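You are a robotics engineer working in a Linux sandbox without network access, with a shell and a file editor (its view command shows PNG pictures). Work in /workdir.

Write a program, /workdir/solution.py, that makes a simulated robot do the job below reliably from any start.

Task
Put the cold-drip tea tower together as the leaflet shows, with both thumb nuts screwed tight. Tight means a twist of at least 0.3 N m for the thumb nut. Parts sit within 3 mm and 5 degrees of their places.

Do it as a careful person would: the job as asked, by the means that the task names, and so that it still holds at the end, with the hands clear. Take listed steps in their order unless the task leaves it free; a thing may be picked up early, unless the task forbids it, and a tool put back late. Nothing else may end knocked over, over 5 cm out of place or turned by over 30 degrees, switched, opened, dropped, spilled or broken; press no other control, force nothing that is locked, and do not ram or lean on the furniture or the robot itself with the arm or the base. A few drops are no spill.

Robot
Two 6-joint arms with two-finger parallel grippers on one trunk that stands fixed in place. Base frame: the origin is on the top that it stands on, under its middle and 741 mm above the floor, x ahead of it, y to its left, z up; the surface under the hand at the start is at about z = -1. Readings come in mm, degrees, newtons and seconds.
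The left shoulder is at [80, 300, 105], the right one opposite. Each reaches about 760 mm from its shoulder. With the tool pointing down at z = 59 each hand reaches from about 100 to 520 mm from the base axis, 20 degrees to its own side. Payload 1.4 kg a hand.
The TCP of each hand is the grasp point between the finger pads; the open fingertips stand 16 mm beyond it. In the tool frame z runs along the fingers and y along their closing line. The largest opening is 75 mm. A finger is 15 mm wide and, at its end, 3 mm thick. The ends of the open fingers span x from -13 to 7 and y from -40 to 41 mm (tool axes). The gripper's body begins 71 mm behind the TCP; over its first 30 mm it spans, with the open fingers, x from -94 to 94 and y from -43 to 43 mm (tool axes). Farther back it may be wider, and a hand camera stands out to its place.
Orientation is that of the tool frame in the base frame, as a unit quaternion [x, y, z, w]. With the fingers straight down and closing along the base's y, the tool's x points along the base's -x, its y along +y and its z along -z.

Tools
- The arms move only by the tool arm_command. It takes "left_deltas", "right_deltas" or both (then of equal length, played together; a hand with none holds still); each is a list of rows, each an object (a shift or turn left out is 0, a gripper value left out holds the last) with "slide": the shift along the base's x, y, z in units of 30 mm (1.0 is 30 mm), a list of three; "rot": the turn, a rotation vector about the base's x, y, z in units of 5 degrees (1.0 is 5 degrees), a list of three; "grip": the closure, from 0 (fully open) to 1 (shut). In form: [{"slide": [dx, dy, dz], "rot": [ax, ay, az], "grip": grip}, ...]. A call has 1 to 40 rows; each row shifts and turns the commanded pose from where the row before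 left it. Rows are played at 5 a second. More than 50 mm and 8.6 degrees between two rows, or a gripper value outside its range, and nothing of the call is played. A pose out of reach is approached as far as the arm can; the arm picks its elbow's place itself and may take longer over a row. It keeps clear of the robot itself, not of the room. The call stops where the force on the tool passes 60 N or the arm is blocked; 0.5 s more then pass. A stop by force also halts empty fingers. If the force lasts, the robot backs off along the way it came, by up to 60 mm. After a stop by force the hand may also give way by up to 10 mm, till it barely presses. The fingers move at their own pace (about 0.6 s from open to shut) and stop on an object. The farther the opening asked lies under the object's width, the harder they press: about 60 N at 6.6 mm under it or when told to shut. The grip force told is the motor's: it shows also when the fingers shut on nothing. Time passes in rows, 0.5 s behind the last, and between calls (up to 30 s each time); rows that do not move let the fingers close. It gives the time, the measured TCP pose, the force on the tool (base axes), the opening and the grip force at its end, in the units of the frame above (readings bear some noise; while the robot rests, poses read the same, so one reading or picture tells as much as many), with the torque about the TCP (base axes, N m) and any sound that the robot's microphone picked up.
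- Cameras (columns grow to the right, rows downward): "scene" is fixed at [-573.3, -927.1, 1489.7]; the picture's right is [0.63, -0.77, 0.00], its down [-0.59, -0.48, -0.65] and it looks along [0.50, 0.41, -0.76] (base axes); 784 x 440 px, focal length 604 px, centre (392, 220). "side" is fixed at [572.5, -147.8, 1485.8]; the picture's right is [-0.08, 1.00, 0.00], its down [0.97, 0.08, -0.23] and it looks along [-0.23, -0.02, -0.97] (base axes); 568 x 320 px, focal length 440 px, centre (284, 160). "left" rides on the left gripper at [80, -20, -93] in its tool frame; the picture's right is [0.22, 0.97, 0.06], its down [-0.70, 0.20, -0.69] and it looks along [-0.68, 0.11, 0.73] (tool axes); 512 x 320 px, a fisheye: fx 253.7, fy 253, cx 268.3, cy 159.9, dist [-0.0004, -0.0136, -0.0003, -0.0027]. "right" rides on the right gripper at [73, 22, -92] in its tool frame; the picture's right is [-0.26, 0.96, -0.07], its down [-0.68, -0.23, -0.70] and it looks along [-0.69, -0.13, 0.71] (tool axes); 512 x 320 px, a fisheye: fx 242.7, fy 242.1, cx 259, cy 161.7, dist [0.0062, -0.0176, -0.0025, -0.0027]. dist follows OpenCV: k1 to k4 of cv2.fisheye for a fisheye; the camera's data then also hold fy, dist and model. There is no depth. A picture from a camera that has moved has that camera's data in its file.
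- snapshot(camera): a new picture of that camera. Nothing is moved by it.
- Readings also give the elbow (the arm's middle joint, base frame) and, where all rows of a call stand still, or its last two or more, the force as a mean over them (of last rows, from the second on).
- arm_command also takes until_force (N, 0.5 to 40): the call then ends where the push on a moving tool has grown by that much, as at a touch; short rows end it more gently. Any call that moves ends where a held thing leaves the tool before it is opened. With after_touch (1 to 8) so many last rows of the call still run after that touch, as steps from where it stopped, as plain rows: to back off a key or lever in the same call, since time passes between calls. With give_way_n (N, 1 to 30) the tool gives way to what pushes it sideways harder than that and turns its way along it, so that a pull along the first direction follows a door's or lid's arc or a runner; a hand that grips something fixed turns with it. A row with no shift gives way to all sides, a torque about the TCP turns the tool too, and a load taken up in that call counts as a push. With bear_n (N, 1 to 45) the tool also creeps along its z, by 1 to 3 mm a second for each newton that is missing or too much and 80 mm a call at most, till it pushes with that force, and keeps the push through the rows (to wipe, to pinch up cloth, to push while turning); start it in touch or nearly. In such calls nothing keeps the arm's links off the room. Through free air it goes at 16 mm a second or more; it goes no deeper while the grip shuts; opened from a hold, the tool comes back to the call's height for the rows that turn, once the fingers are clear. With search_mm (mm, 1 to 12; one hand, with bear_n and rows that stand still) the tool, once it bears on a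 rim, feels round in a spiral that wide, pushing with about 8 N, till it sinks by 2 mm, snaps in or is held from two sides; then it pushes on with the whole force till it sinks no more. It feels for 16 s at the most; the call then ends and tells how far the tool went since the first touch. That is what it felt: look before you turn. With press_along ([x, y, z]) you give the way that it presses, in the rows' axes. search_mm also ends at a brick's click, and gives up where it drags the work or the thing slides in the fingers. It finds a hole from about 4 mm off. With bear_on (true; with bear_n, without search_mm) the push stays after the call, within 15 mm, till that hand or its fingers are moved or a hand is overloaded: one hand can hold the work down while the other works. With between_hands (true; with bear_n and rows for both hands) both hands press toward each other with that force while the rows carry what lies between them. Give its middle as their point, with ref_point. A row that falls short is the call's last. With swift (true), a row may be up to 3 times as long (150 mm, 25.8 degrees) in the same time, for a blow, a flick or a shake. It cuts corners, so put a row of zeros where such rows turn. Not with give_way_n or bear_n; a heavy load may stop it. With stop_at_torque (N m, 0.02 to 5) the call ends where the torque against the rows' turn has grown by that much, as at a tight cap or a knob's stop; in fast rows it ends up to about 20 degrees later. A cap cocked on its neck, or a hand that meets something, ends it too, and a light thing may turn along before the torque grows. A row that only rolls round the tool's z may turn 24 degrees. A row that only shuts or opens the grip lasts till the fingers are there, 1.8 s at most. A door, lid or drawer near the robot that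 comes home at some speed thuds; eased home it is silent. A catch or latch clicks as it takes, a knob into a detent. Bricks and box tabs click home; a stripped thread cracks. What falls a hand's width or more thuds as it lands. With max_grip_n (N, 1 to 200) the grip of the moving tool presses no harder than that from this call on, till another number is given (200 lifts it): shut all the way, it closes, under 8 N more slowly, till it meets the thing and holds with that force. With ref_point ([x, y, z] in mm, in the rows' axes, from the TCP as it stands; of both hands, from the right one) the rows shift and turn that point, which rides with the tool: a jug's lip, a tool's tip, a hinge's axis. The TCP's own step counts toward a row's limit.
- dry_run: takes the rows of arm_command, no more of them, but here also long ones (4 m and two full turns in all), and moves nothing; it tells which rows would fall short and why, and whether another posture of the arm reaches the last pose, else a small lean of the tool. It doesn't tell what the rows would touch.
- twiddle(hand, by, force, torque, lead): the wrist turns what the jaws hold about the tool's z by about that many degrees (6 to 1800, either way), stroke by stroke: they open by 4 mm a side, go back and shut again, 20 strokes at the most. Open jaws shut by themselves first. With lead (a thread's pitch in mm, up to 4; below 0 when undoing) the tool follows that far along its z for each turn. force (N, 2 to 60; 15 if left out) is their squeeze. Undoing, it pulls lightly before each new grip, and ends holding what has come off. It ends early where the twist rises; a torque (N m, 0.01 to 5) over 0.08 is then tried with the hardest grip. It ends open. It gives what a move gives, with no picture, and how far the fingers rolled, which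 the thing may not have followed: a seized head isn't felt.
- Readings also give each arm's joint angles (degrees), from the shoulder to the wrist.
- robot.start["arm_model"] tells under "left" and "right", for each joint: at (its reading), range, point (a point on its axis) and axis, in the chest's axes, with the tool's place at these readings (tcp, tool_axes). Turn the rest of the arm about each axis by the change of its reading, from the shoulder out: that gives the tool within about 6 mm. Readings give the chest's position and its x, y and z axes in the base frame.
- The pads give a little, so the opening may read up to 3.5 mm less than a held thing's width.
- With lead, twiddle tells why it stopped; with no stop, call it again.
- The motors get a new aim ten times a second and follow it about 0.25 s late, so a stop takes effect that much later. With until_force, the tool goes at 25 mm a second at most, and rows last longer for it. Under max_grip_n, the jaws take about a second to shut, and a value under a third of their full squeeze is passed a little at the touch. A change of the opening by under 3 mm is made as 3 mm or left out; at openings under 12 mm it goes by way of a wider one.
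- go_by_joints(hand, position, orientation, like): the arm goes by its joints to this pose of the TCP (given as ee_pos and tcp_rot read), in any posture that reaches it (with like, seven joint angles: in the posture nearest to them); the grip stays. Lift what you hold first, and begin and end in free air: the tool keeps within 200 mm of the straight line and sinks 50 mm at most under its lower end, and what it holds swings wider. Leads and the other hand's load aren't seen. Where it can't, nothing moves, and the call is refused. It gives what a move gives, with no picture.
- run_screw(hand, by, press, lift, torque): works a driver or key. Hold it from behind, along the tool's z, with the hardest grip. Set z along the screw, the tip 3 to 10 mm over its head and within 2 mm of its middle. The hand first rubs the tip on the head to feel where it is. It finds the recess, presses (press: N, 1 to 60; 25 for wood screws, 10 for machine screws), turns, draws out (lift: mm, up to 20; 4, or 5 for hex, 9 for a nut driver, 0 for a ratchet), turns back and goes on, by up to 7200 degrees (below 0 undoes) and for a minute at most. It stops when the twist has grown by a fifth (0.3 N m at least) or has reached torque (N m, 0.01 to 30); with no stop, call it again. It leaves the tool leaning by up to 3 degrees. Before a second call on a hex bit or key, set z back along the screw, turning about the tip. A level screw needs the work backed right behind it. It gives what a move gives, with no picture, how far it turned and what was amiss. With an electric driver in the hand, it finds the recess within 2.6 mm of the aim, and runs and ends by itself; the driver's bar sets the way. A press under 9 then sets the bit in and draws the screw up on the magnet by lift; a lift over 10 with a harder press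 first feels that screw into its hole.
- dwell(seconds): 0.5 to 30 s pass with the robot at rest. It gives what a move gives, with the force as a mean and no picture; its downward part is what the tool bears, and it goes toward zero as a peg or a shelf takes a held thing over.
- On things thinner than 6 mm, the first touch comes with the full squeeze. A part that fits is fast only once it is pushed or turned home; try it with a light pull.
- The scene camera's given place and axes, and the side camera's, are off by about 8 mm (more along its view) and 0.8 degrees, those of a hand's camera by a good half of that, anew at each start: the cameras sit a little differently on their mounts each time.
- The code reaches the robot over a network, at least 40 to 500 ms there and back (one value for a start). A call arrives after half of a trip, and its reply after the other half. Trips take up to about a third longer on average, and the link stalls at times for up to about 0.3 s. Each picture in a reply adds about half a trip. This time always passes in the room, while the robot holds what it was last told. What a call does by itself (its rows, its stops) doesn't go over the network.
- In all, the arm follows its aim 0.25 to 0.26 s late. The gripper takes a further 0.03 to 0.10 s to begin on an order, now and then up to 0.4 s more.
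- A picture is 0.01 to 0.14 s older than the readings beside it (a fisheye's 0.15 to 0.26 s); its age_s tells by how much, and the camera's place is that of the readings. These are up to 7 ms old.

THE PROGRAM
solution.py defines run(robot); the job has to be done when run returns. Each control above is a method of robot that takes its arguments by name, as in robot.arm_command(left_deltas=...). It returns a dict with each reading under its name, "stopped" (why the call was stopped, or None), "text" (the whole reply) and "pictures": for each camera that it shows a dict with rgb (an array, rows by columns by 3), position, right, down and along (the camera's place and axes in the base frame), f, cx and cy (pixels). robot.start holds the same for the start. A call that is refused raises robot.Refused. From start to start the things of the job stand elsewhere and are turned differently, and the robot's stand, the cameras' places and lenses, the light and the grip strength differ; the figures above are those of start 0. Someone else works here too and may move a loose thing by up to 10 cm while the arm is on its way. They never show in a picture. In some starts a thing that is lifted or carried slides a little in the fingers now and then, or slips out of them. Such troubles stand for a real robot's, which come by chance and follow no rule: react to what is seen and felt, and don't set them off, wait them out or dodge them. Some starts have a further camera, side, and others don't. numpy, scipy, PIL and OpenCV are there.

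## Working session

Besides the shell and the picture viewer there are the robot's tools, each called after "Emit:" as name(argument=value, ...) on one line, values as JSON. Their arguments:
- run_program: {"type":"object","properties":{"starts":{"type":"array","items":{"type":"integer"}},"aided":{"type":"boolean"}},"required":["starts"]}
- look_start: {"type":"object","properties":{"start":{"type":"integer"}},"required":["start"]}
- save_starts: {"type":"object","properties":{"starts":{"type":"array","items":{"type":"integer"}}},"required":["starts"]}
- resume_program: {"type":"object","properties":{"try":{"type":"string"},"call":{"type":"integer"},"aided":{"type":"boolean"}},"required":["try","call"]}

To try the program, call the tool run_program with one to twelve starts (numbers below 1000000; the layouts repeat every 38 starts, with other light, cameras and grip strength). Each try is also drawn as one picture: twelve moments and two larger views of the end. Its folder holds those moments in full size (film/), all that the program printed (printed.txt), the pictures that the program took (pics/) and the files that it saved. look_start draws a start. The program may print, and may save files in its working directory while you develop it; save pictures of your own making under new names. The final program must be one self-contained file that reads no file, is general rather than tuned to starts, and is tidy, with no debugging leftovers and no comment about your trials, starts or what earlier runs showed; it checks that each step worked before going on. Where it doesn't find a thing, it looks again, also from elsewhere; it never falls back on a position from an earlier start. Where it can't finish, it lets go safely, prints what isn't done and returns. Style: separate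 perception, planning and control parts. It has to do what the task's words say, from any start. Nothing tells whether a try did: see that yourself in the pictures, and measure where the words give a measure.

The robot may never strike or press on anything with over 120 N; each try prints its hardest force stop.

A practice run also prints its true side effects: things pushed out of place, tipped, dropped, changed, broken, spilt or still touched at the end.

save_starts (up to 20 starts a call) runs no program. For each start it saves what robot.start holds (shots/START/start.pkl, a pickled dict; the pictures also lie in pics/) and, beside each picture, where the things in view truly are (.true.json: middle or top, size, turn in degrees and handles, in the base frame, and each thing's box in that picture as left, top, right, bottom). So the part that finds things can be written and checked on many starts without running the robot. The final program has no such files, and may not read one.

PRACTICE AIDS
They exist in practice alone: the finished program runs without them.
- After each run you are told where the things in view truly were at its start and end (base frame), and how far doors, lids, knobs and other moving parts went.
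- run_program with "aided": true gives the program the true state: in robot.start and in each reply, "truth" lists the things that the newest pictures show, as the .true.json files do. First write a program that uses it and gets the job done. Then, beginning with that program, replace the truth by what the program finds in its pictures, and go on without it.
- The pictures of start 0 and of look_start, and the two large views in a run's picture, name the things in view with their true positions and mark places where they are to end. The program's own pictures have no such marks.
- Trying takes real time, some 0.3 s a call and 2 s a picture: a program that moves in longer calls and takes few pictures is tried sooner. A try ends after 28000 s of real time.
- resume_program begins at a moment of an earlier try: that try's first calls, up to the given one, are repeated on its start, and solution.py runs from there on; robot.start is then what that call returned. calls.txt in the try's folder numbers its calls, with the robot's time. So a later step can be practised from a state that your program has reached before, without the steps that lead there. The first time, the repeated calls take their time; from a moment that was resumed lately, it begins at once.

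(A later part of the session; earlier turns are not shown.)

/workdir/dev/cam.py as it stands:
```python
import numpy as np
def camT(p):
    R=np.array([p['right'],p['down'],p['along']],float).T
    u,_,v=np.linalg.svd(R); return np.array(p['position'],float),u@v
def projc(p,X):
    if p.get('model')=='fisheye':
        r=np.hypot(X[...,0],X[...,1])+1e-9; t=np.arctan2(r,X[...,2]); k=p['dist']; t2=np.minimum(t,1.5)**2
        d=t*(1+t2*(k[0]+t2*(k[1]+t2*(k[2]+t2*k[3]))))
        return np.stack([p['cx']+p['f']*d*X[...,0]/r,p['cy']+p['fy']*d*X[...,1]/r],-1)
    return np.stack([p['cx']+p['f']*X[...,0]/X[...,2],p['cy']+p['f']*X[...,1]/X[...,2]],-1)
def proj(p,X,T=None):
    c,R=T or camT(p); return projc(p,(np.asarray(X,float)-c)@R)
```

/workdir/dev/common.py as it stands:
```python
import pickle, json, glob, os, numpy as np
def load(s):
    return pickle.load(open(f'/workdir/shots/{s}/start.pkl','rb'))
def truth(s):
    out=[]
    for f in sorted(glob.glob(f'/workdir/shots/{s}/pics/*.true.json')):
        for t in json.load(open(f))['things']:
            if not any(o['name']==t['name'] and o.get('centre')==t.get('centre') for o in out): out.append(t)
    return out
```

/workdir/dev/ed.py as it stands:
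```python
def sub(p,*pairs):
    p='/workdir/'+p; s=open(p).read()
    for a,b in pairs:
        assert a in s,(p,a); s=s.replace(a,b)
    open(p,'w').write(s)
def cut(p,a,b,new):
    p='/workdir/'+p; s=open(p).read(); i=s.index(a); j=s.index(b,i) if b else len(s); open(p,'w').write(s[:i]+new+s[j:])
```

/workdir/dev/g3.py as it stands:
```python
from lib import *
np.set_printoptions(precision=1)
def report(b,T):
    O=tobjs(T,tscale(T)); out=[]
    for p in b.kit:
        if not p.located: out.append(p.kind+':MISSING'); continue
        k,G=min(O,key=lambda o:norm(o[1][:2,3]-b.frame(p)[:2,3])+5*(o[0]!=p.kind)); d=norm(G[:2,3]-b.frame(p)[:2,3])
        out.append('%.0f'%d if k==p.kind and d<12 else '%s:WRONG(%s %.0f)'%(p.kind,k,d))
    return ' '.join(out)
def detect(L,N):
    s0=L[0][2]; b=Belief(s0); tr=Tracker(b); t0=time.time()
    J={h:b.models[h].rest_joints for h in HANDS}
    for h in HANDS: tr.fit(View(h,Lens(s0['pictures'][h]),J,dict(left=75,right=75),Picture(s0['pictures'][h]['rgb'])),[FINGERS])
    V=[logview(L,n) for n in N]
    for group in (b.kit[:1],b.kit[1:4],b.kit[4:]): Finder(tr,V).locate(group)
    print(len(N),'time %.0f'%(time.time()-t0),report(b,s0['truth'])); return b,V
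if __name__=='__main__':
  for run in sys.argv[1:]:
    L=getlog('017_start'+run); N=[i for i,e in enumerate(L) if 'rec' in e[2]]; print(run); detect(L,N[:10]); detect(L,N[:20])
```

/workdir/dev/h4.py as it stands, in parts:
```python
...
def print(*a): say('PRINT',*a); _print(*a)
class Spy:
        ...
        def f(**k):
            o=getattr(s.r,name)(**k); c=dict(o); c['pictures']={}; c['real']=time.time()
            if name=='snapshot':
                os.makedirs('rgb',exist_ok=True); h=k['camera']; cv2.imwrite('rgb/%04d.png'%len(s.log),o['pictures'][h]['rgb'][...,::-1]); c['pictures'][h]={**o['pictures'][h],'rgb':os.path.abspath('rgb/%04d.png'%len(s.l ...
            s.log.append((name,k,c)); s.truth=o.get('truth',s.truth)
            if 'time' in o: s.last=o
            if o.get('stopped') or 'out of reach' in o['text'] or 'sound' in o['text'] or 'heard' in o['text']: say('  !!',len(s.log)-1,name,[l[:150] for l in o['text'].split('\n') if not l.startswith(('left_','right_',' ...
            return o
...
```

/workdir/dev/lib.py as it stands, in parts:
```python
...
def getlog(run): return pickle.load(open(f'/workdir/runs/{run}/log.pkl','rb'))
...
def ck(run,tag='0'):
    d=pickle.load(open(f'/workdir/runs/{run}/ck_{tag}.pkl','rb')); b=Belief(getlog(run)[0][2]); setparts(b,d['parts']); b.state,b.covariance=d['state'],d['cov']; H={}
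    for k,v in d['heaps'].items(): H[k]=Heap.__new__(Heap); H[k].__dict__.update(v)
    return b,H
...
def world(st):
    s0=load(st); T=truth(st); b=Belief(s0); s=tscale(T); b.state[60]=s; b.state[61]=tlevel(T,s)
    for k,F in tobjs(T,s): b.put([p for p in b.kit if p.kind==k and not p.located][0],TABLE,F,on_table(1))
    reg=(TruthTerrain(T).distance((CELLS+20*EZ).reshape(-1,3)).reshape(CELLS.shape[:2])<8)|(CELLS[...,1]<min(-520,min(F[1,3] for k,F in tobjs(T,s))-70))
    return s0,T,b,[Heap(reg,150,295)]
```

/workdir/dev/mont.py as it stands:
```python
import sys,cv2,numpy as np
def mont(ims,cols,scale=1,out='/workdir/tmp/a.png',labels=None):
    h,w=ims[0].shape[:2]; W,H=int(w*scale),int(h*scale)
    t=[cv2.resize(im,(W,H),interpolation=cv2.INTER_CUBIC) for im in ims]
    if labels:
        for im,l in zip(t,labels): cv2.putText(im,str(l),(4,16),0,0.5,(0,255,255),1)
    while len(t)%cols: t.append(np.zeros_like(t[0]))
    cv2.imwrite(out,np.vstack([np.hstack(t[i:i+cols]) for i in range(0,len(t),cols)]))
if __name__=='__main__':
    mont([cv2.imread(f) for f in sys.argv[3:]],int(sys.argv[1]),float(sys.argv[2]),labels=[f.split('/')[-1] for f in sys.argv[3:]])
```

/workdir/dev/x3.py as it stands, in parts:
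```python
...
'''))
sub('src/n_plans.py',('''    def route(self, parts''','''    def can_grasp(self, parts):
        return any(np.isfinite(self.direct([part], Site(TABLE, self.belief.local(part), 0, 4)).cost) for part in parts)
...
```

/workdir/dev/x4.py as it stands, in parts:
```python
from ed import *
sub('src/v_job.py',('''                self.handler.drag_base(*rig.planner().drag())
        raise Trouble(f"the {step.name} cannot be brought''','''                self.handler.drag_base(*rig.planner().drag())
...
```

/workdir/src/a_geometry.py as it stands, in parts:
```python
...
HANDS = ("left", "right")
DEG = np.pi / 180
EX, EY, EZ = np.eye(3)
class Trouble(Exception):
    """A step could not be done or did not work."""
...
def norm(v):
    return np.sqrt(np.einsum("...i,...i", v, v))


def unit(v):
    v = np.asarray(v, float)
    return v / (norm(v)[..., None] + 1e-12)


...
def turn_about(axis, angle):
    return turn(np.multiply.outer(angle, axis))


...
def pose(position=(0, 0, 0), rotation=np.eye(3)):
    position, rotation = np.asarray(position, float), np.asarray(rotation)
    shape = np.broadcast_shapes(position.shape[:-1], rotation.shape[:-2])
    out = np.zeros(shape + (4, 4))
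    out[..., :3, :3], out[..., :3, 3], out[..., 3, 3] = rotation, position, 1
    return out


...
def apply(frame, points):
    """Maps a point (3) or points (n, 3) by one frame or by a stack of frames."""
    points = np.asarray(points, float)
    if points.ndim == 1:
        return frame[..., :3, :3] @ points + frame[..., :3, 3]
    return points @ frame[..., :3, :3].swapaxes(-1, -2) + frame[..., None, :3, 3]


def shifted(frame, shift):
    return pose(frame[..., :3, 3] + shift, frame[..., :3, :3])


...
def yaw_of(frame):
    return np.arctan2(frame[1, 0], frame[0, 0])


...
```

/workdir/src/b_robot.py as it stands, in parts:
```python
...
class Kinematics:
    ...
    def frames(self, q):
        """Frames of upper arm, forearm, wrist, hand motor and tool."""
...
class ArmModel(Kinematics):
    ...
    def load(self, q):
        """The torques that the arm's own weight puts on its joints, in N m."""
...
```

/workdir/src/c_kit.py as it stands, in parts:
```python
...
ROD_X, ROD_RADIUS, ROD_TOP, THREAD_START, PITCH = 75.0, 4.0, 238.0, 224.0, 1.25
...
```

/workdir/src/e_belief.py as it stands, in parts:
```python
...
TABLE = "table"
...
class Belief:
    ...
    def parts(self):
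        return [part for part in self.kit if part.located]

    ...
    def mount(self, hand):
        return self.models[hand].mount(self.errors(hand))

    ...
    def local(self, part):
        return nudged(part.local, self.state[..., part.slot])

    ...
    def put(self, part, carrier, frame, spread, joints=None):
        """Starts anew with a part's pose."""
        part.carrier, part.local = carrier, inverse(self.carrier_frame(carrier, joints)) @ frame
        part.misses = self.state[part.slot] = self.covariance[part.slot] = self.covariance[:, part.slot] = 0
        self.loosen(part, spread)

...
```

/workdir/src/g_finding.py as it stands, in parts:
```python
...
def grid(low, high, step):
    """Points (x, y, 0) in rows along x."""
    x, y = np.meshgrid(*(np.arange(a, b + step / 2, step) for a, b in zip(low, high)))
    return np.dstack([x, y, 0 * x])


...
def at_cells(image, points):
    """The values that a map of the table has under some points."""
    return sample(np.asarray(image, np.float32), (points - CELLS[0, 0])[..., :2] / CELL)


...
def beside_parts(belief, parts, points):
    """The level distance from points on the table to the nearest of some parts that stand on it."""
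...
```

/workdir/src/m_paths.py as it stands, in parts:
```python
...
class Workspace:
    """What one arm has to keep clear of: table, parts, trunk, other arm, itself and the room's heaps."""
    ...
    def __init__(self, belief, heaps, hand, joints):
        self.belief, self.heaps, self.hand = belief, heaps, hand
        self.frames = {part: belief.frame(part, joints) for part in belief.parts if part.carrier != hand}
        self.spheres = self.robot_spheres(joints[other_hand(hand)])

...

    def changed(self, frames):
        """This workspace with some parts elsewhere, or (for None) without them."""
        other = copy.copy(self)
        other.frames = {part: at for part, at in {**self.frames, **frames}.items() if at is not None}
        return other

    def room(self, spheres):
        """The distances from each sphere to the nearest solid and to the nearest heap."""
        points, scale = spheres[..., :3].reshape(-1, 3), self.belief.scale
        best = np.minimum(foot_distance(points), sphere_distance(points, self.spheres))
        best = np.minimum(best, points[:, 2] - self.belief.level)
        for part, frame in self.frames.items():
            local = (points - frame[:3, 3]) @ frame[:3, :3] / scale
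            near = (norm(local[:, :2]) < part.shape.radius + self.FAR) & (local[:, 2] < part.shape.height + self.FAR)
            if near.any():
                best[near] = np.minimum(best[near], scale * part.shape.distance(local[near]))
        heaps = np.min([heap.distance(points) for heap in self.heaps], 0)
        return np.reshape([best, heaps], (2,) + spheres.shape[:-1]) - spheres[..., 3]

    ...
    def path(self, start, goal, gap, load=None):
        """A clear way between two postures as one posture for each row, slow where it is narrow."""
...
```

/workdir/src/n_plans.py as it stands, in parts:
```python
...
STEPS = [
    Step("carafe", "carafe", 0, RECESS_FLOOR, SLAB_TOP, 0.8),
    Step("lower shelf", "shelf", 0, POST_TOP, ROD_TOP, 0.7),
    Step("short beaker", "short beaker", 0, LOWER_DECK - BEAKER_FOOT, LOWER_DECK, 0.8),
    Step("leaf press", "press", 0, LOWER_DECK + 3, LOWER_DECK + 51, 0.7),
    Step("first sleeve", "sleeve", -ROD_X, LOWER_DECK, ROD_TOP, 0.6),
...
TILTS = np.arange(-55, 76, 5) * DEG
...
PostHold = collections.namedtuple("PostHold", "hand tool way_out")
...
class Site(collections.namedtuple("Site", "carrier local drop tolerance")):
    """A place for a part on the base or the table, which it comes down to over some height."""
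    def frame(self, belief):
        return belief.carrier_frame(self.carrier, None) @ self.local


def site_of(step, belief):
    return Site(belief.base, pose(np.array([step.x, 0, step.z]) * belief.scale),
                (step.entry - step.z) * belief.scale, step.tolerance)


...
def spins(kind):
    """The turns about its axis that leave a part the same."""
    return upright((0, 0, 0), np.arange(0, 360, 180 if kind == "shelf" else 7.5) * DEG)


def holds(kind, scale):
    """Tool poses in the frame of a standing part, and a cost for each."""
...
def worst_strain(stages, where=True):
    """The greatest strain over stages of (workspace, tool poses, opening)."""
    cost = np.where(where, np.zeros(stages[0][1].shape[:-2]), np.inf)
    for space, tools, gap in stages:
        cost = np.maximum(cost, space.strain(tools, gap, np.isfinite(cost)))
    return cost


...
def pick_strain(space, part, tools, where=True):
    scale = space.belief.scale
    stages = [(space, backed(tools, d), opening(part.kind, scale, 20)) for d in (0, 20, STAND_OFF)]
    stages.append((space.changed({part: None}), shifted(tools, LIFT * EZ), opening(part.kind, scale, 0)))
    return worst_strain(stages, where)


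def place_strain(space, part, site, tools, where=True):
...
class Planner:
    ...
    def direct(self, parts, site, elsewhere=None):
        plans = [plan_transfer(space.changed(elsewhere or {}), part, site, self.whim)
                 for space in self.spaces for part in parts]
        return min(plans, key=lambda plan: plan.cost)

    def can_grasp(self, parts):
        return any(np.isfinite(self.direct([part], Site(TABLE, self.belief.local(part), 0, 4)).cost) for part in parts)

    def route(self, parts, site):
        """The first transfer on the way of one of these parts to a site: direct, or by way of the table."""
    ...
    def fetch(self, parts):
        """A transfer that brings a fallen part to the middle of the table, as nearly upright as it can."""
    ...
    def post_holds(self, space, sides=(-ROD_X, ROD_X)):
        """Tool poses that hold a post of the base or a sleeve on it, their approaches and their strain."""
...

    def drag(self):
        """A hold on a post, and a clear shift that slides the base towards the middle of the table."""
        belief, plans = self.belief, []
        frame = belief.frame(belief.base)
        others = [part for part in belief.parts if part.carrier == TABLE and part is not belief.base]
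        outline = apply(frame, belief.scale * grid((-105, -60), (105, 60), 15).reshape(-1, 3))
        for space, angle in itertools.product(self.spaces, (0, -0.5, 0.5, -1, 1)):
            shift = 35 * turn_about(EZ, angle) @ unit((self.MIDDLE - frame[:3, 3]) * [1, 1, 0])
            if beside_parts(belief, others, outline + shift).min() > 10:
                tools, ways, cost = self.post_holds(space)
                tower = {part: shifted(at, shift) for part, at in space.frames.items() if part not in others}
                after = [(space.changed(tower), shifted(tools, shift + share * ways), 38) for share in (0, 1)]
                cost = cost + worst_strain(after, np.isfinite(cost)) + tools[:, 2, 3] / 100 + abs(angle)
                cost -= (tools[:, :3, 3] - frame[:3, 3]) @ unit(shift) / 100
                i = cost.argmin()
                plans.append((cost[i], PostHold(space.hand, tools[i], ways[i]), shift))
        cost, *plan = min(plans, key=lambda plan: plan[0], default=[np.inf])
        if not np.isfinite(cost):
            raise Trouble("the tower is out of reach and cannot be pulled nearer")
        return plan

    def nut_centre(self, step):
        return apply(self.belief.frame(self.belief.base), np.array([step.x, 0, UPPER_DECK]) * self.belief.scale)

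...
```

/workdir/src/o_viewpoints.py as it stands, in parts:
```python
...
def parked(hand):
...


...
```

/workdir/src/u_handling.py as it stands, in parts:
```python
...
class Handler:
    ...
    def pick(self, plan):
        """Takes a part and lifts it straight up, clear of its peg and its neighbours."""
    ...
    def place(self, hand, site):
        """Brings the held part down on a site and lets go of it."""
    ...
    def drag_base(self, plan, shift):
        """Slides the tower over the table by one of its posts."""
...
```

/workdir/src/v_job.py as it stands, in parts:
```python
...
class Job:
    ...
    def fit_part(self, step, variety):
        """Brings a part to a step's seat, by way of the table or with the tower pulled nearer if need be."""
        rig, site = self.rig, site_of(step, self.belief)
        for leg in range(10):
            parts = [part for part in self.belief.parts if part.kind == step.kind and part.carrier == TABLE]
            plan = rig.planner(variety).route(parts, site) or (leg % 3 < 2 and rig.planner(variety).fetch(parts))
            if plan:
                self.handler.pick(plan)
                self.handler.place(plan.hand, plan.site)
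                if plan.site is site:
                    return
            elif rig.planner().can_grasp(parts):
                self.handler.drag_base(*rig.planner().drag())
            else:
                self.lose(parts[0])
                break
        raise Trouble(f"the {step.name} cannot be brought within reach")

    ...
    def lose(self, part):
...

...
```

View /workdir/tmp/a.png

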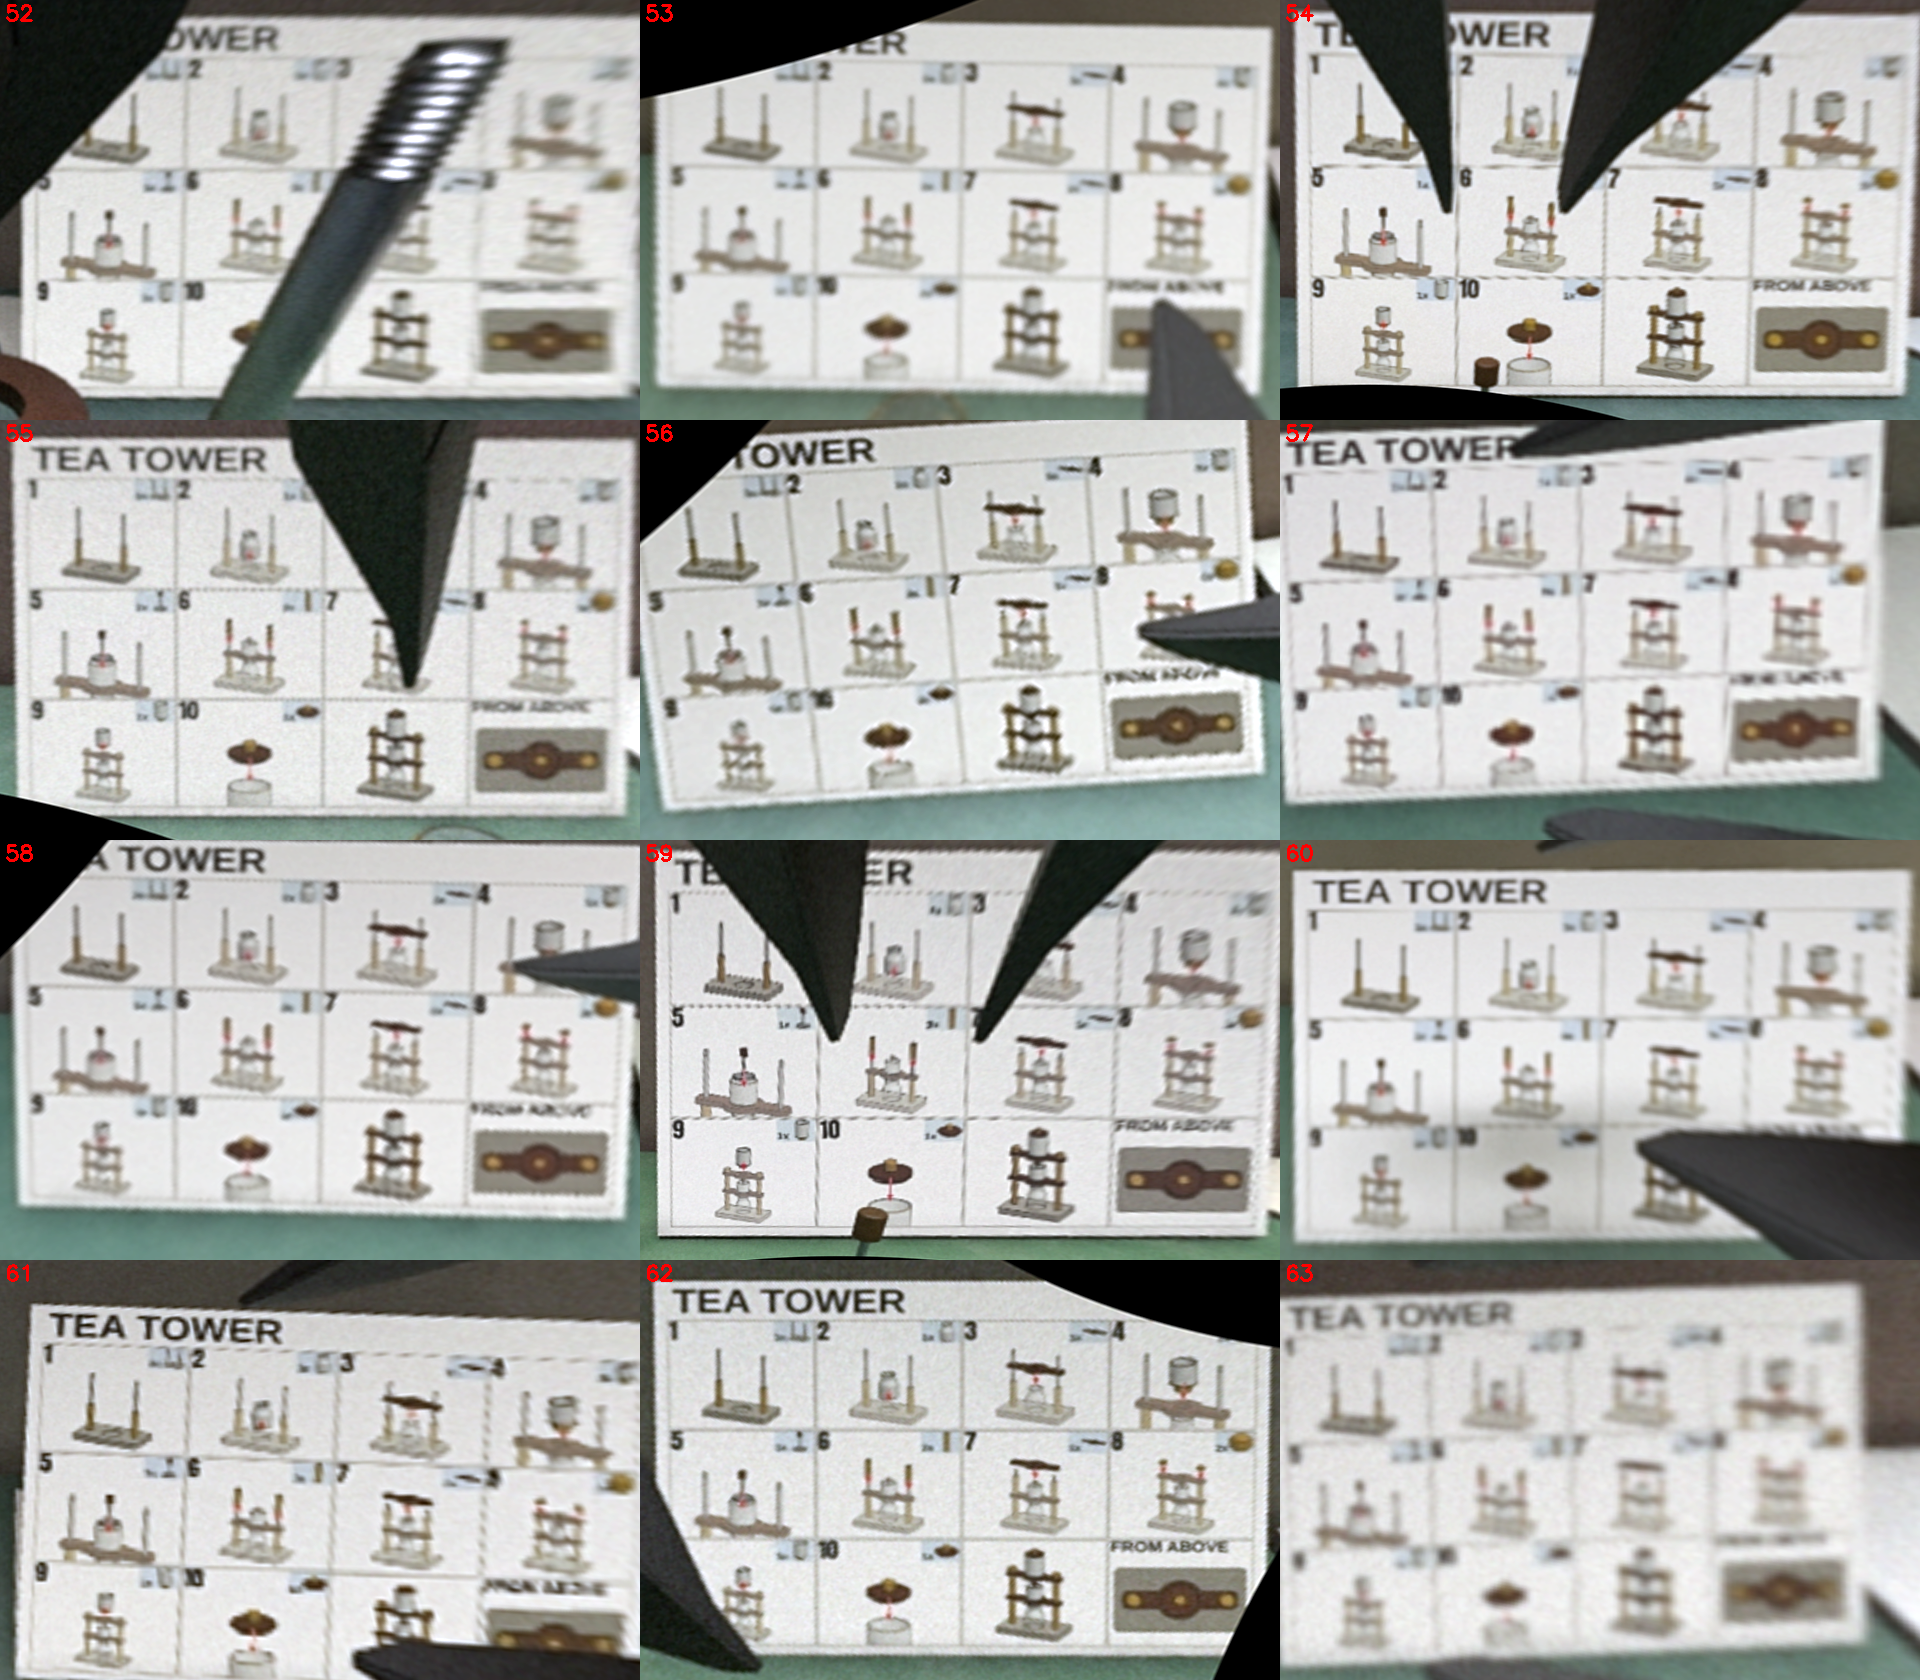

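```bash
cd /workdir/dev; cat > g4.py <<'E'
from g3 import *
for run in sys.argv[1:]:
    L=getlog(run); n0=pickle.load(open('../runs/%s/ck_0.pkl'%run,'rb'))['n']; N=[i for i,e in enumerate(L) if 'rec' in e[2] and i<=n0]; print(run,end=' '); detect(L,N)
E
(python g4.py 028_start5{2,3,4,5,6,7} > ../tmp/o1.txt &  python g4.py 028_start5{8,9} 028_start6{0,1,2,3} > ../tmp/o2.txt; wait); cat ../tmp/o1.txt ../tmp/o2.txt; cat p2.py
```

```text
028_start52 17 time 24 1 2 2 board:WRONG(sleeve 22) 1 2 2 2 1 1 2 0 1
028_start53 16 time 24 0 2 2 2 2 2 1 0 1 0 1 3 2
028_start54 17 time 25 1 1 2 2 3 3 2 1 0 1 1 1 3
028_start55 18 time 25 0 1 0 1 1 1 1 1 1 0 1 1 2
028_start56 15 time 24 1 2 2 2 2 2 2 1 1 1 0 2 1
028_start57 19 time 28 0 1 2 3 4 3 1 1 2 2 2 1 3
028_start58 16 time 25 2 2 3 3 3 3 1 1 2 1 0 1 1
028_start59 17 time 24 1 1 2 2 2 1 0 0 1 1 1 1 1
028_start60 18 time 24 2 2 3 2 2 2 1 2 2 2 3 3 1
028_start61 19 time 25 1 1 1 0 1 1 1 1 1 1 1 0 1
028_start62 18 time 23 1 1 1 0 1 2 1 1 1 1 1 1 1
028_start63 31 time 26 1 1 1 1 1 1 1 2 1 1 1 1 nut:MISSING
from lib import *
np.set_printoptions(precision=0)
def check(b,H,label):
    J={h:parked(h) for h in HANDS}; t0=time.time(); out=[]
    def planner(): return Planner([Workspace(b,H,h,J) for h in HANDS])
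    def drag():
        ph,sh=planner().drag(); b.put(b.base,TABLE,shifted(b.frame(b.base),sh),np.zeros(6)); out.append('DRAG'+ph.hand[0])
    try:
      for step in STEPS:
        ps=[p for p in b.kit if p.kind==step.kind and p.carrier==TABLE]; site=site_of(step,b)
        if not ps: p=[p for p in b.kit if p.kind==step.kind and not p.located][0]
        for k in range(6 if ps else 0):
            P=planner().route(ps,site)
            if P is None: out.append(step.name); drag(); continue
            p=P.part
            if P.site is site: out.append('%s%.1f'%(P.hand[0],P.cost)); break
            out.append('relay:'+step.kind); b.put(p,TABLE,P.site.frame(b),np.zeros(6))
        else:
            if ps: out.append('FAIL')
        b.put(p,b.base,site.frame(b),np.zeros(6))
        for k in range(5 if step.kind=='nut' else 0):
            F=planner().free_stroke(step); out.append("free%s%.0f"%(F.hand[0],(F.first-F.last)/DEG) if F else "nofree"); S=planner().braced_stroke(step)
            if S: out.append('[%s %.0f t%.0f h%.0f%s]'%(S[1].hand[0],(S[1].first-S[1].last)/DEG,S[1].tilt/DEG,S[0].tool[2,3],' same' if norm(S[0].tool[:2,3]-b.frame(p)[:2,3])<50 else '')); break
            out.append('screw'); drag()
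    except Trouble as e: out.append('FAIL '+str(e))
    print(label,*out,'%.0fs'%(time.time()-t0),flush=True)
if __name__=='__main__':
  for a in sys.argv[1:]:
    if 'start' in a: b,H=ck(os.path.basename(a)); H=list(H.values())
    else: s0,T,b,H=world(int(a))
    check(b,H,a)
```

```bash
cd /workdir/dev; (timeout 570 python p2.py $(seq 0 2 37) > ../tmp/o1.txt 2>&1 &  timeout 570 python p2.py $(seq 1 2 37) > ../tmp/o2.txt 2>&1; wait); cat ../tmp/o1.txt ../tmp/o2.txt | sed -E 's/ [lr][0-3]\.[0-9]//g; s/ t[0-9]+ h[0-9]+//g; s/ free[lr][0-9]+//g' | sort -n
```

```text
0 [r 60] [l 65] 10s
1 [r 105] [r 90] relay:tall beaker 38s
2 [l 122] [r 98] relay:lid 14s
3 [l 60] [r 70] 10s
4 [l 80] [r 68] 10s
5 [l 128] [r 63] 11s
6 [r 85] [l 128] 11s
7 [r 98] second thumb nut DRAGl second thumb nut DRAGl r6.0 [l 100] 46s
8 [l 122] [r 102] relay:lid 13s
9 [l 115] [r 122] 12s
10 [l 117] [l 68] 11s
11 [l 110] [r 120] 11s
12 [l 115] [r 127] 11s
13 [r 90] [l 98] 11s
14 [l 90] [r 112] 10s
15 [r 113] [l 110] 11s
16 [l 108] [r 88] 13s
17 [l 102] relay:nut [r 65] 14s
18 [r 128] [r 72] 11s
19 lower shelf DRAGr l5.2 relay:shelf l5.1 first thumb nut DRAGl first thumb nut DRAGr first thumb nut FAIL the tower is out of reach and cannot be pulled nearer 64s
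20 relay:sleeve [l 55] relay:nut [r 63] 13s
21 [l 115] [r 112] 11s
22 [r 85] [l 95] 11s
23 [l 128] [r 115] 12s
24 relay:shelf [l 67] relay:nut [r 65] 27s
25 [l 120] [r 110] 12s
26 [r 95] [l 93] 11s
27 l4.1 [r 75] [l 122] 11s
28 [r 92] [l 115] 10s
29 [r 68] screw DRAGl [l 123] relay:lid 16s
30 [l 38] second thumb nut DRAGr second thumb nut DRAGr second thumb nut DRAGr second thumb nut DRAGr second thumb nut DRAGr second thumb nut FAIL the tower is out of reach and cannot be pulled nearer 64s
31 [l 125] [r 117] 12s
32 relay:shelf [l 105] [r 82] relay:lid 15s
33 [l 128] [r 130] 11s
34 [l 80] relay:nut [r 75] 11s
35 first thumb nut DRAGl [l 55] [r 117] 19s
36 first thumb nut DRAGr first thumb nut DRAGr [r 72] [r 122] lid DRAGr 37s
37 [r 80 same] second thumb nut DRAGr second thumb nut DRAGl relay:nut [r 42] 22s
```

```bash
cd /workdir/dev; cat > u6.py <<'E'
from lib import *
np.set_printoptions(precision=1)
for st in map(int,sys.argv[1:]):
    s0,T,b,H=world(st); J={h:parked(h) for h in HANDS}
    for step in STEPS[:7]: b.put([p for p in b.kit if p.kind==step.kind and p.carrier!=b.base][0],b.base,site_of(step,b).frame(b),np.zeros(6))
    print(st,'base',b.frame(b.base)[:3,3],round(yaw_of(b.frame(b.base))/DEG),'s%.2f'%b.scale,[b.frame(p)[:2,3] for p in b.parts if p.kind=='nut'])
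    tools,_=holds('nut',b.scale); part=b.kit[-2]; f=lambda c:' '.join('%d:%.1f'%(round(t/DEG),x) for t,x in zip(TILTS,c) if np.isfinite(x))
    for h in HANDS:
        sp=Workspace(b,H,h,J); print(' ',h,b.mount(h)[:3,3],'pick mid',f(pick_strain(sp.changed({**dict.fromkeys(b.parts),part:pose((300,0,b.level))}),part,pose((300,0,b.level))@spins('nut')@tools[:,None]).min(1))[-40:])
        for step in STEPS[7:9]:
            site=site_of(step,b); print('   ',site.frame(b)[:3,3],f(place_strain(sp,part,site,site.frame(b)@spins('nut')@tools[:,None]).min(1)))
E
python u6.py 19 30 7 37
```

```text
19 base [517.   13.   -2.3] -163 s1.07 [array([537., 343.]), array([291.,  47.])]
  left [ 75.8 -10.4 -91.5] pick mid 0:0.8 25:0.8 30:0.8 35:0.8 40:0.9 45:1.2
    [593.7  36.5 244.8] 60:1.6 65:0.8 70:0.7 75:0.7
    [440.3 -10.5 244.8] -55:2.0 -50:1.7 45:1.1 50:0.7 55:0.7 60:0.6 65:0.6 70:0.6 75:0.6
  right [ 78.8  11.8 -96. ] pick mid 0:0.8 25:0.8 30:0.8 35:0.8 40:0.9 45:1.1
    [593.7  36.5 244.8] 70:1.3 75:0.9
    [440.3 -10.5 244.8] -55:1.1 -50:2.6 -45:2.0 45:0.9 50:0.7 55:0.7 60:0.6 65:0.6 70:0.6 75:0.6
30 base [471.  141.   -2.3] 175 s0.98 [array([464., 451.]), array([442., 349.])]
  left [ 83.9 -21.5 -95.5] pick mid 0:0.9 25:0.8 30:0.8 35:0.9 40:1.0 45:1.3
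    [544.6 134.6 225.2] 45:1.3 50:0.8 55:0.7 60:0.7 65:0.6 70:0.6 75:0.6
    [397.4 147.4 225.2] -55:0.8 -50:0.8 -45:0.9 -40:1.2 -35:3.0 25:1.7 30:0.8 35:0.7 40:0.7 45:0.6 50:0.6 55:0.6 60:0.6 65:0.6 70:0.6 75:0.6
  right [ 82.   17.2 -91.4] pick mid 0:0.9 25:0.9 30:0.8 35:0.9 40:1.0 45:1.4
    [544.6 134.6 225.2] 70:1.0 75:0.8
    [397.4 147.4 225.2] 55:0.8 60:0.7 65:0.6 70:0.6 75:0.6
7 base [ 287.  -106.    -9.5] 22 s0.95 [array([ 479., -142.]), array([ 531., -167.])]
  left [ 77.5 -15.1 -93.5] pick mid 0:0.9 25:0.9 30:0.8 35:0.9 40:0.9 45:1.2
    [ 220.6 -132.8  211.1] -40:3.6 35:1.0 40:0.7 45:0.6 50:0.6 55:0.6 60:0.6 65:0.6 70:0.6 75:0.6
    [353.4 -79.2 211.1] -55:0.9 -50:0.9 35:1.8 40:0.8 45:0.7 50:0.6 55:0.6 60:0.6 65:0.6 70:0.6 75:0.6
  right [ 81.   20.9 -95.7] pick mid 0:0.9 25:0.9 30:0.8 35:0.9 40:0.9 45:1.3
    [ 220.6 -132.8  211.1] -55:0.9 -50:1.0 -45:1.1 -40:1.5 25:0.9 30:0.8 35:0.7 40:0.7 45:0.7 50:0.7 55:0.7 60:0.7 65:0.7 70:0.7 75:0.7
    [353.4 -79.2 211.1] -55:0.8 -50:0.8 -45:0.9 -40:1.1 -35:1.1 -30:1.3 25:0.8 30:0.7 35:0.7 40:0.6 45:0.6 50:0.6 55:0.6 60:0.6 65:0.6 70:0.6 75:0.6
37 base [ 532.  -186.    -7.9] -2 s1.03 [array([608.,  41.]), array([458., -64.])]
  left [ 84.6 -10.4 -93.4] pick mid 0:0.9 25:0.8 30:0.8 35:0.9 40:1.0 45:1.6
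    [ 454.9 -183.3  229.6] 65:1.1 70:0.7 75:0.6
    [ 609.1 -188.7  229.6] 
  right [ 83.6  17.8 -93.4] pick mid 0:0.9 25:0.8 30:0.8 35:0.9 40:1.0 45:1.4
    [ 454.9 -183.3  229.6] -55:0.9 -50:0.9 -45:1.0 -40:1.3 30:1.1 35:0.8 40:0.7 45:0.7 50:0.6 55:0.6 60:0.6 65:0.6 70:0.6 75:0.6
    [ 609.1 -188.7  229.6] 55:1.3 60:0.8 65:0.7 70:0.7 75:0.7
```

```bash
cd /workdir/dev; cat > u6.py <<'E'
from lib import *
np.set_printoptions(precision=1)
for st in sys.argv[1:]:
    if 'start' in st: b,H=ck(st); H=list(H.values()); T=[]
    else: s0,T,b,H=world(int(st))
    J={h:parked(h) for h in HANDS}
    for step in STEPS[:7]: b.put([p for p in b.kit if p.kind==step.kind and p.carrier!=b.base][0],b.base,site_of(step,b).frame(b),np.zeros(6))
    print(st,'base',b.frame(b.base)[:3,3],round(yaw_of(b.frame(b.base))/DEG),'s%.2f'%b.scale,[(p.kind,b.frame(p)[:2,3]) for p in b.parts if p.carrier==TABLE and p.kind not in('base','nut')])
    tools,_=holds('nut',b.scale); f=lambda c:' '.join('%d:%.1f'%(round(t/DEG),x) for t,x in zip(TILTS,c) if np.isfinite(x))
    for part in b.kit[-2:]:
      print('  nut',b.frame(part)[:2,3],'heap side',at_cells(H[0].side,b.frame(part)[None,:3,3]))
      for h in HANDS:
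        sp=Workspace(b,H,h,J); print('    ',h,f(pick_strain(sp,part,b.frame(part)@spins('nut')@tools[:,None]).min(1)))
E
python u6.py 19 30 7 028_start57 027_start7; ls ../runs | grep -E "start(30|37|36|35|19)$"
```

```text
19 base [517.   13.   -2.3] -163 s1.07 [('board', array([350., 399.])), ('lid', array([ 375., -288.])), ('tall beaker', array([261., -69.]))]
  nut [537. 343.] heap side [43.6]
     left -35:2.8 -30:3.0 35:3.7 40:1.4 45:1.4
     right 
  nut [291.  47.] heap side [309.2]
     left -35:2.3 -30:2.2 -25:2.6 -20:3.3 -15:3.5 -10:2.2 -5:1.5 0:1.3 5:1.3 10:1.0 15:0.9 20:0.9 25:0.8 30:0.8 35:0.8 40:0.9 45:1.2
     right -35:2.3 -30:2.3 -25:2.6 -20:3.3 -15:3.4 -10:2.0 -5:1.4 0:1.0 5:1.0 10:1.0 15:0.9 20:0.9 25:0.9 30:0.9 35:0.9 40:0.9 45:1.1
30 base [471.  141.   -2.3] 175 s0.98 [('board', array([304., 413.])), ('lid', array([ 247., -143.])), ('tall beaker', array([385., -48.]))]
  nut [464. 451.] heap side [36.]
     left 
     right 
  nut [442. 349.] heap side [70.1]
     left -25:5.0 -20:4.7 -15:4.8 -10:3.2 -5:2.7 20:3.4 25:1.3 30:1.1 35:1.0 40:1.0 45:1.3
     right 
7 base [ 287.  -106.    -9.5] 22 s0.95 [('board', array([256., 283.])), ('lid', array([ 459., -495.])), ('tall beaker', array([ 231., -321.]))]
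  nut [ 479. -142.] heap side [72.1]
     left 40:1.7 45:1.5
     right -10:3.2 -5:2.1 0:1.4 5:1.3 10:1.2 15:1.1 20:1.1 25:1.2 30:1.2 35:1.2 40:1.3 45:1.6
  nut [ 531. -167.] heap side [37.4]
     left 
     right 
028_start57 base [517.5  13.9  -2.7] 17 s1.07 [('board', array([352. , 401.4])), ('lid', array([ 374.7, -286.8])), ('tall beaker', array([261.6, -67.4]))]
  nut [292.  48.] heap side [315.5]
     left -35:2.3 -30:2.2 -25:2.6 -20:3.3 -15:3.5 -10:2.2 -5:1.6 0:1.3 5:1.3 10:1.0 15:0.9 20:0.9 25:0.8 30:0.8 35:0.8 40:0.9 45:1.3
     right -35:2.3 -30:2.3 -25:2.6 -20:3.3 -15:3.4 -10:2.0 -5:1.4 0:1.0 5:1.0 10:1.0 15:0.9 20:0.9 25:0.9 30:0.9 35:0.9 40:0.9 45:1.2
  nut [538.5 344.5] heap side [28.4]
     left 40:2.7 45:1.7
     right 
027_start7 base [ 288.1 -105.7   -9.9] 22 s0.95 [('board', array([256.1, 284.3])), ('lid', array([ 459.7, -494.2])), ('tall beaker', array([ 231.9, -320.4]))]
  nut [ 480.3 -140.8] heap side [78.]
     left 35:3.3 40:1.8 45:2.2
     right -10:3.1 -5:2.0 0:1.4 5:1.2 10:1.1 15:1.1 20:1.1 25:1.1 30:1.1 35:1.1 40:1.2 45:1.5
  nut [ 530.7 -166.3] heap side [43.7]
     left 
     right 45:2.4
022_start19
023_start19
```

```bash
cd /workdir; cat > /tmp/e.py <<'E'
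import sys; sys.path.insert(0,'/workdir/dev')
from ed import *
sub('src/m_paths.py',('''        self.belief, self.heaps, self.hand = belief, heaps, hand
''','''        self.belief, self.heaps, self.hand, self.leeway = belief, heaps, hand, 0.0
'''),('''    def changed(self, frames):''','''    def with_leeway(self, leeway):
        """This workspace with the heaps, whose size is a cautious guess, taken to be smaller."""
        other = copy.copy(self)
        other.leeway = leeway
        return other

    def changed(self, frames):'''),
('for heap in self.heaps], 0)\n','for heap in self.heaps], 0) + self.leeway\n'))
sub('src/n_plans.py',('''    def can_grasp(self, parts):
        return any(np.isfinite(self.direct([part], Site(TABLE, self.belief.local(part), 0, 4)).cost) for part in parts)
''','''    def grasping(self, parts):
        """A planner that comes just near enough to the heaps to grasp one of these parts, if there is one."""
        for leeway, most in ((0, 5), (6, 5), (12, 6), (20, 8), (30, 99)):
            planner = copy.copy(self)
            planner.spaces = [space.with_leeway(leeway) for space in self.spaces]
            if any(planner.direct([part], Site(TABLE, self.belief.local(part), 0, 4)).cost < most for part in parts):
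                return planner
        return None
'''))
cut('src/n_plans.py','    def drag(self):','    def nut_centre','''    def remoteness(self, frame):
        """How far a pose of the base is from the table's middle, and its farther rod from the arms."""
        rods = apply(frame, np.outer([-ROD_X, ROD_X], EX))
        reach = np.min([norm(rods - model.foot) for model in self.belief.models.values()], 0).max()
        return norm(frame[:3, 3] - self.MIDDLE) + 2 * max(reach - 480, 0)

    def drag(self):
        """A hold on a post, and a clear shift that slides the base to where it is reached better."""
        belief, plans = self.belief, []
        frame = belief.frame(belief.base)
        others = [part for part in belief.parts if part.carrier == TABLE and part is not belief.base]
        outline = apply(frame, belief.scale * grid((-105, -60), (105, 60), 15).reshape(-1, 3))
        needed = min(beside_parts(belief, others, outline).min() - 1, 10)
        for space, shift in itertools.product(self.spaces, 35 * turn_about(EZ, np.r_[0:360:20] * DEG) @ EX):
            gain = self.remoteness(frame) - self.remoteness(shifted(frame, shift))
            if gain > 10 and beside_parts(belief, others, outline + shift).min() > needed:
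                tools, ways, cost = self.post_holds(space)
                tower = {part: shifted(at, shift) for part, at in space.frames.items() if part not in others}
                after = [(space.changed(tower), shifted(tools, shift + share * ways), 38) for share in (0, 1)]
                cost = cost + worst_strain(after, np.isfinite(cost)) + tools[:, 2, 3] / 100 - gain / 25
                cost -= (tools[:, :3, 3] - frame[:3, 3]) @ unit(shift) / 100
                i = cost.argmin()
                plans.append((cost[i], PostHold(space.hand, tools[i], ways[i]), shift))
        cost, *plan = min(plans, key=lambda plan: plan[0], default=[np.inf])
        if not np.isfinite(cost):
            raise Trouble("the tower is out of reach and cannot be pulled nearer")
        return plan

''')
sub('src/v_job.py',('''            plan = rig.planner(variety).route(parts, site) or (leg % 3 < 2 and rig.planner(variety).fetch(parts))
            if plan:
                self.handler.pick(plan)
                self.handler.place(plan.hand, plan.site)
                if plan.site is site:
                    return
            elif rig.planner().can_grasp(parts):
                self.handler.drag_base(*rig.planner().drag())
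            else:
                self.lose(parts[0])
                break
''','''            planner = rig.planner(variety).grasping(parts)
            if not planner:
                self.lose(parts[0])
                break
            plan = planner.route(parts, site) or (leg % 3 < 2 and planner.fetch(parts))
            if plan:
                self.handler.pick(plan)
                self.handler.place(plan.hand, plan.site)
                if plan.site is site:
                    return
            else:
                self.handler.drag_base(*rig.planner().drag())
'''))
sub('dev/p2.py',("P=planner().route(ps,site)","G=planner().grasping(ps); P=G and G.route(ps,site); out+=['NOGRASP'] if not G else ['lee%d'%G.spaces[0].leeway]*(G.spaces[0].leeway>0)"))
E
python /tmp/e.py; grep -n "nut_centre(self" -B3 src/n_plans.py; grep -n can_grasp dev/*.py | cut -c1-80; cd dev;  (timeout 570 python p2.py 19 36 35 028_start57 24 1 > ../tmp/o1.txt 2>&1 &  timeout 570 python p2.py 30 7 37 29 20 32 > ../tmp/o2.txt 2>&1; wait); cat ../tmp/o1.txt ../tmp/o2.txt | sed -E 's/ [lr][0-3]\.[0-9]//g; s/ t[0-9]+ h[0-9]+//g; s/ free[lr][0-9]+//g' | sort -n
```

```text
275-            raise Trouble("the tower is out of reach and cannot be pulled nearer")
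276-        return plan
277-
278:    def nut_centre(self, step):
dev/p3.py:19:                if P is None: w+='FAIL(%d %d %d l%d g%d)'%(*F[:2,3]
dev/x3.py:213:            elif rig.planner().can_grasp(parts):
dev/x3.py:265:sub('src/n_plans.py',('''    def route(self, parts''','''    def c
1 [r 105] [r 90] relay:tall beaker 57s
7 [r 98] lee12 [l 102] 22s
19 lower shelf DRAGl relay:shelf l4.0 first thumb nut DRAGl first thumb nut DRAGl l4.3 [l 70] [r 120] l5.2 70s
20 relay:sleeve [l 55] relay:nut [r 63] 29s
24 relay:shelf [l 67] lee6 [r 65] 34s
028_start57 lower shelf DRAGl relay:shelf [r 120] second thumb nut DRAGl second thumb nut DRAGl [l 72] lid DRAGr lid DRAGr 93s
29 [r 68] screw DRAGr screw DRAGl [l 128] 43s
30 [l 38] lee6 [l 125] 21s
32 relay:shelf [l 105] [r 82] relay:lid 26s
35 first thumb nut DRAGl [l 55] [r 115] 37s
36 first thumb nut DRAGl [r 63] [l 120] lid DRAGr 51s
37 [r 80 same] second thumb nut DRAGr second thumb nut DRAGr [r 45] 40s
```

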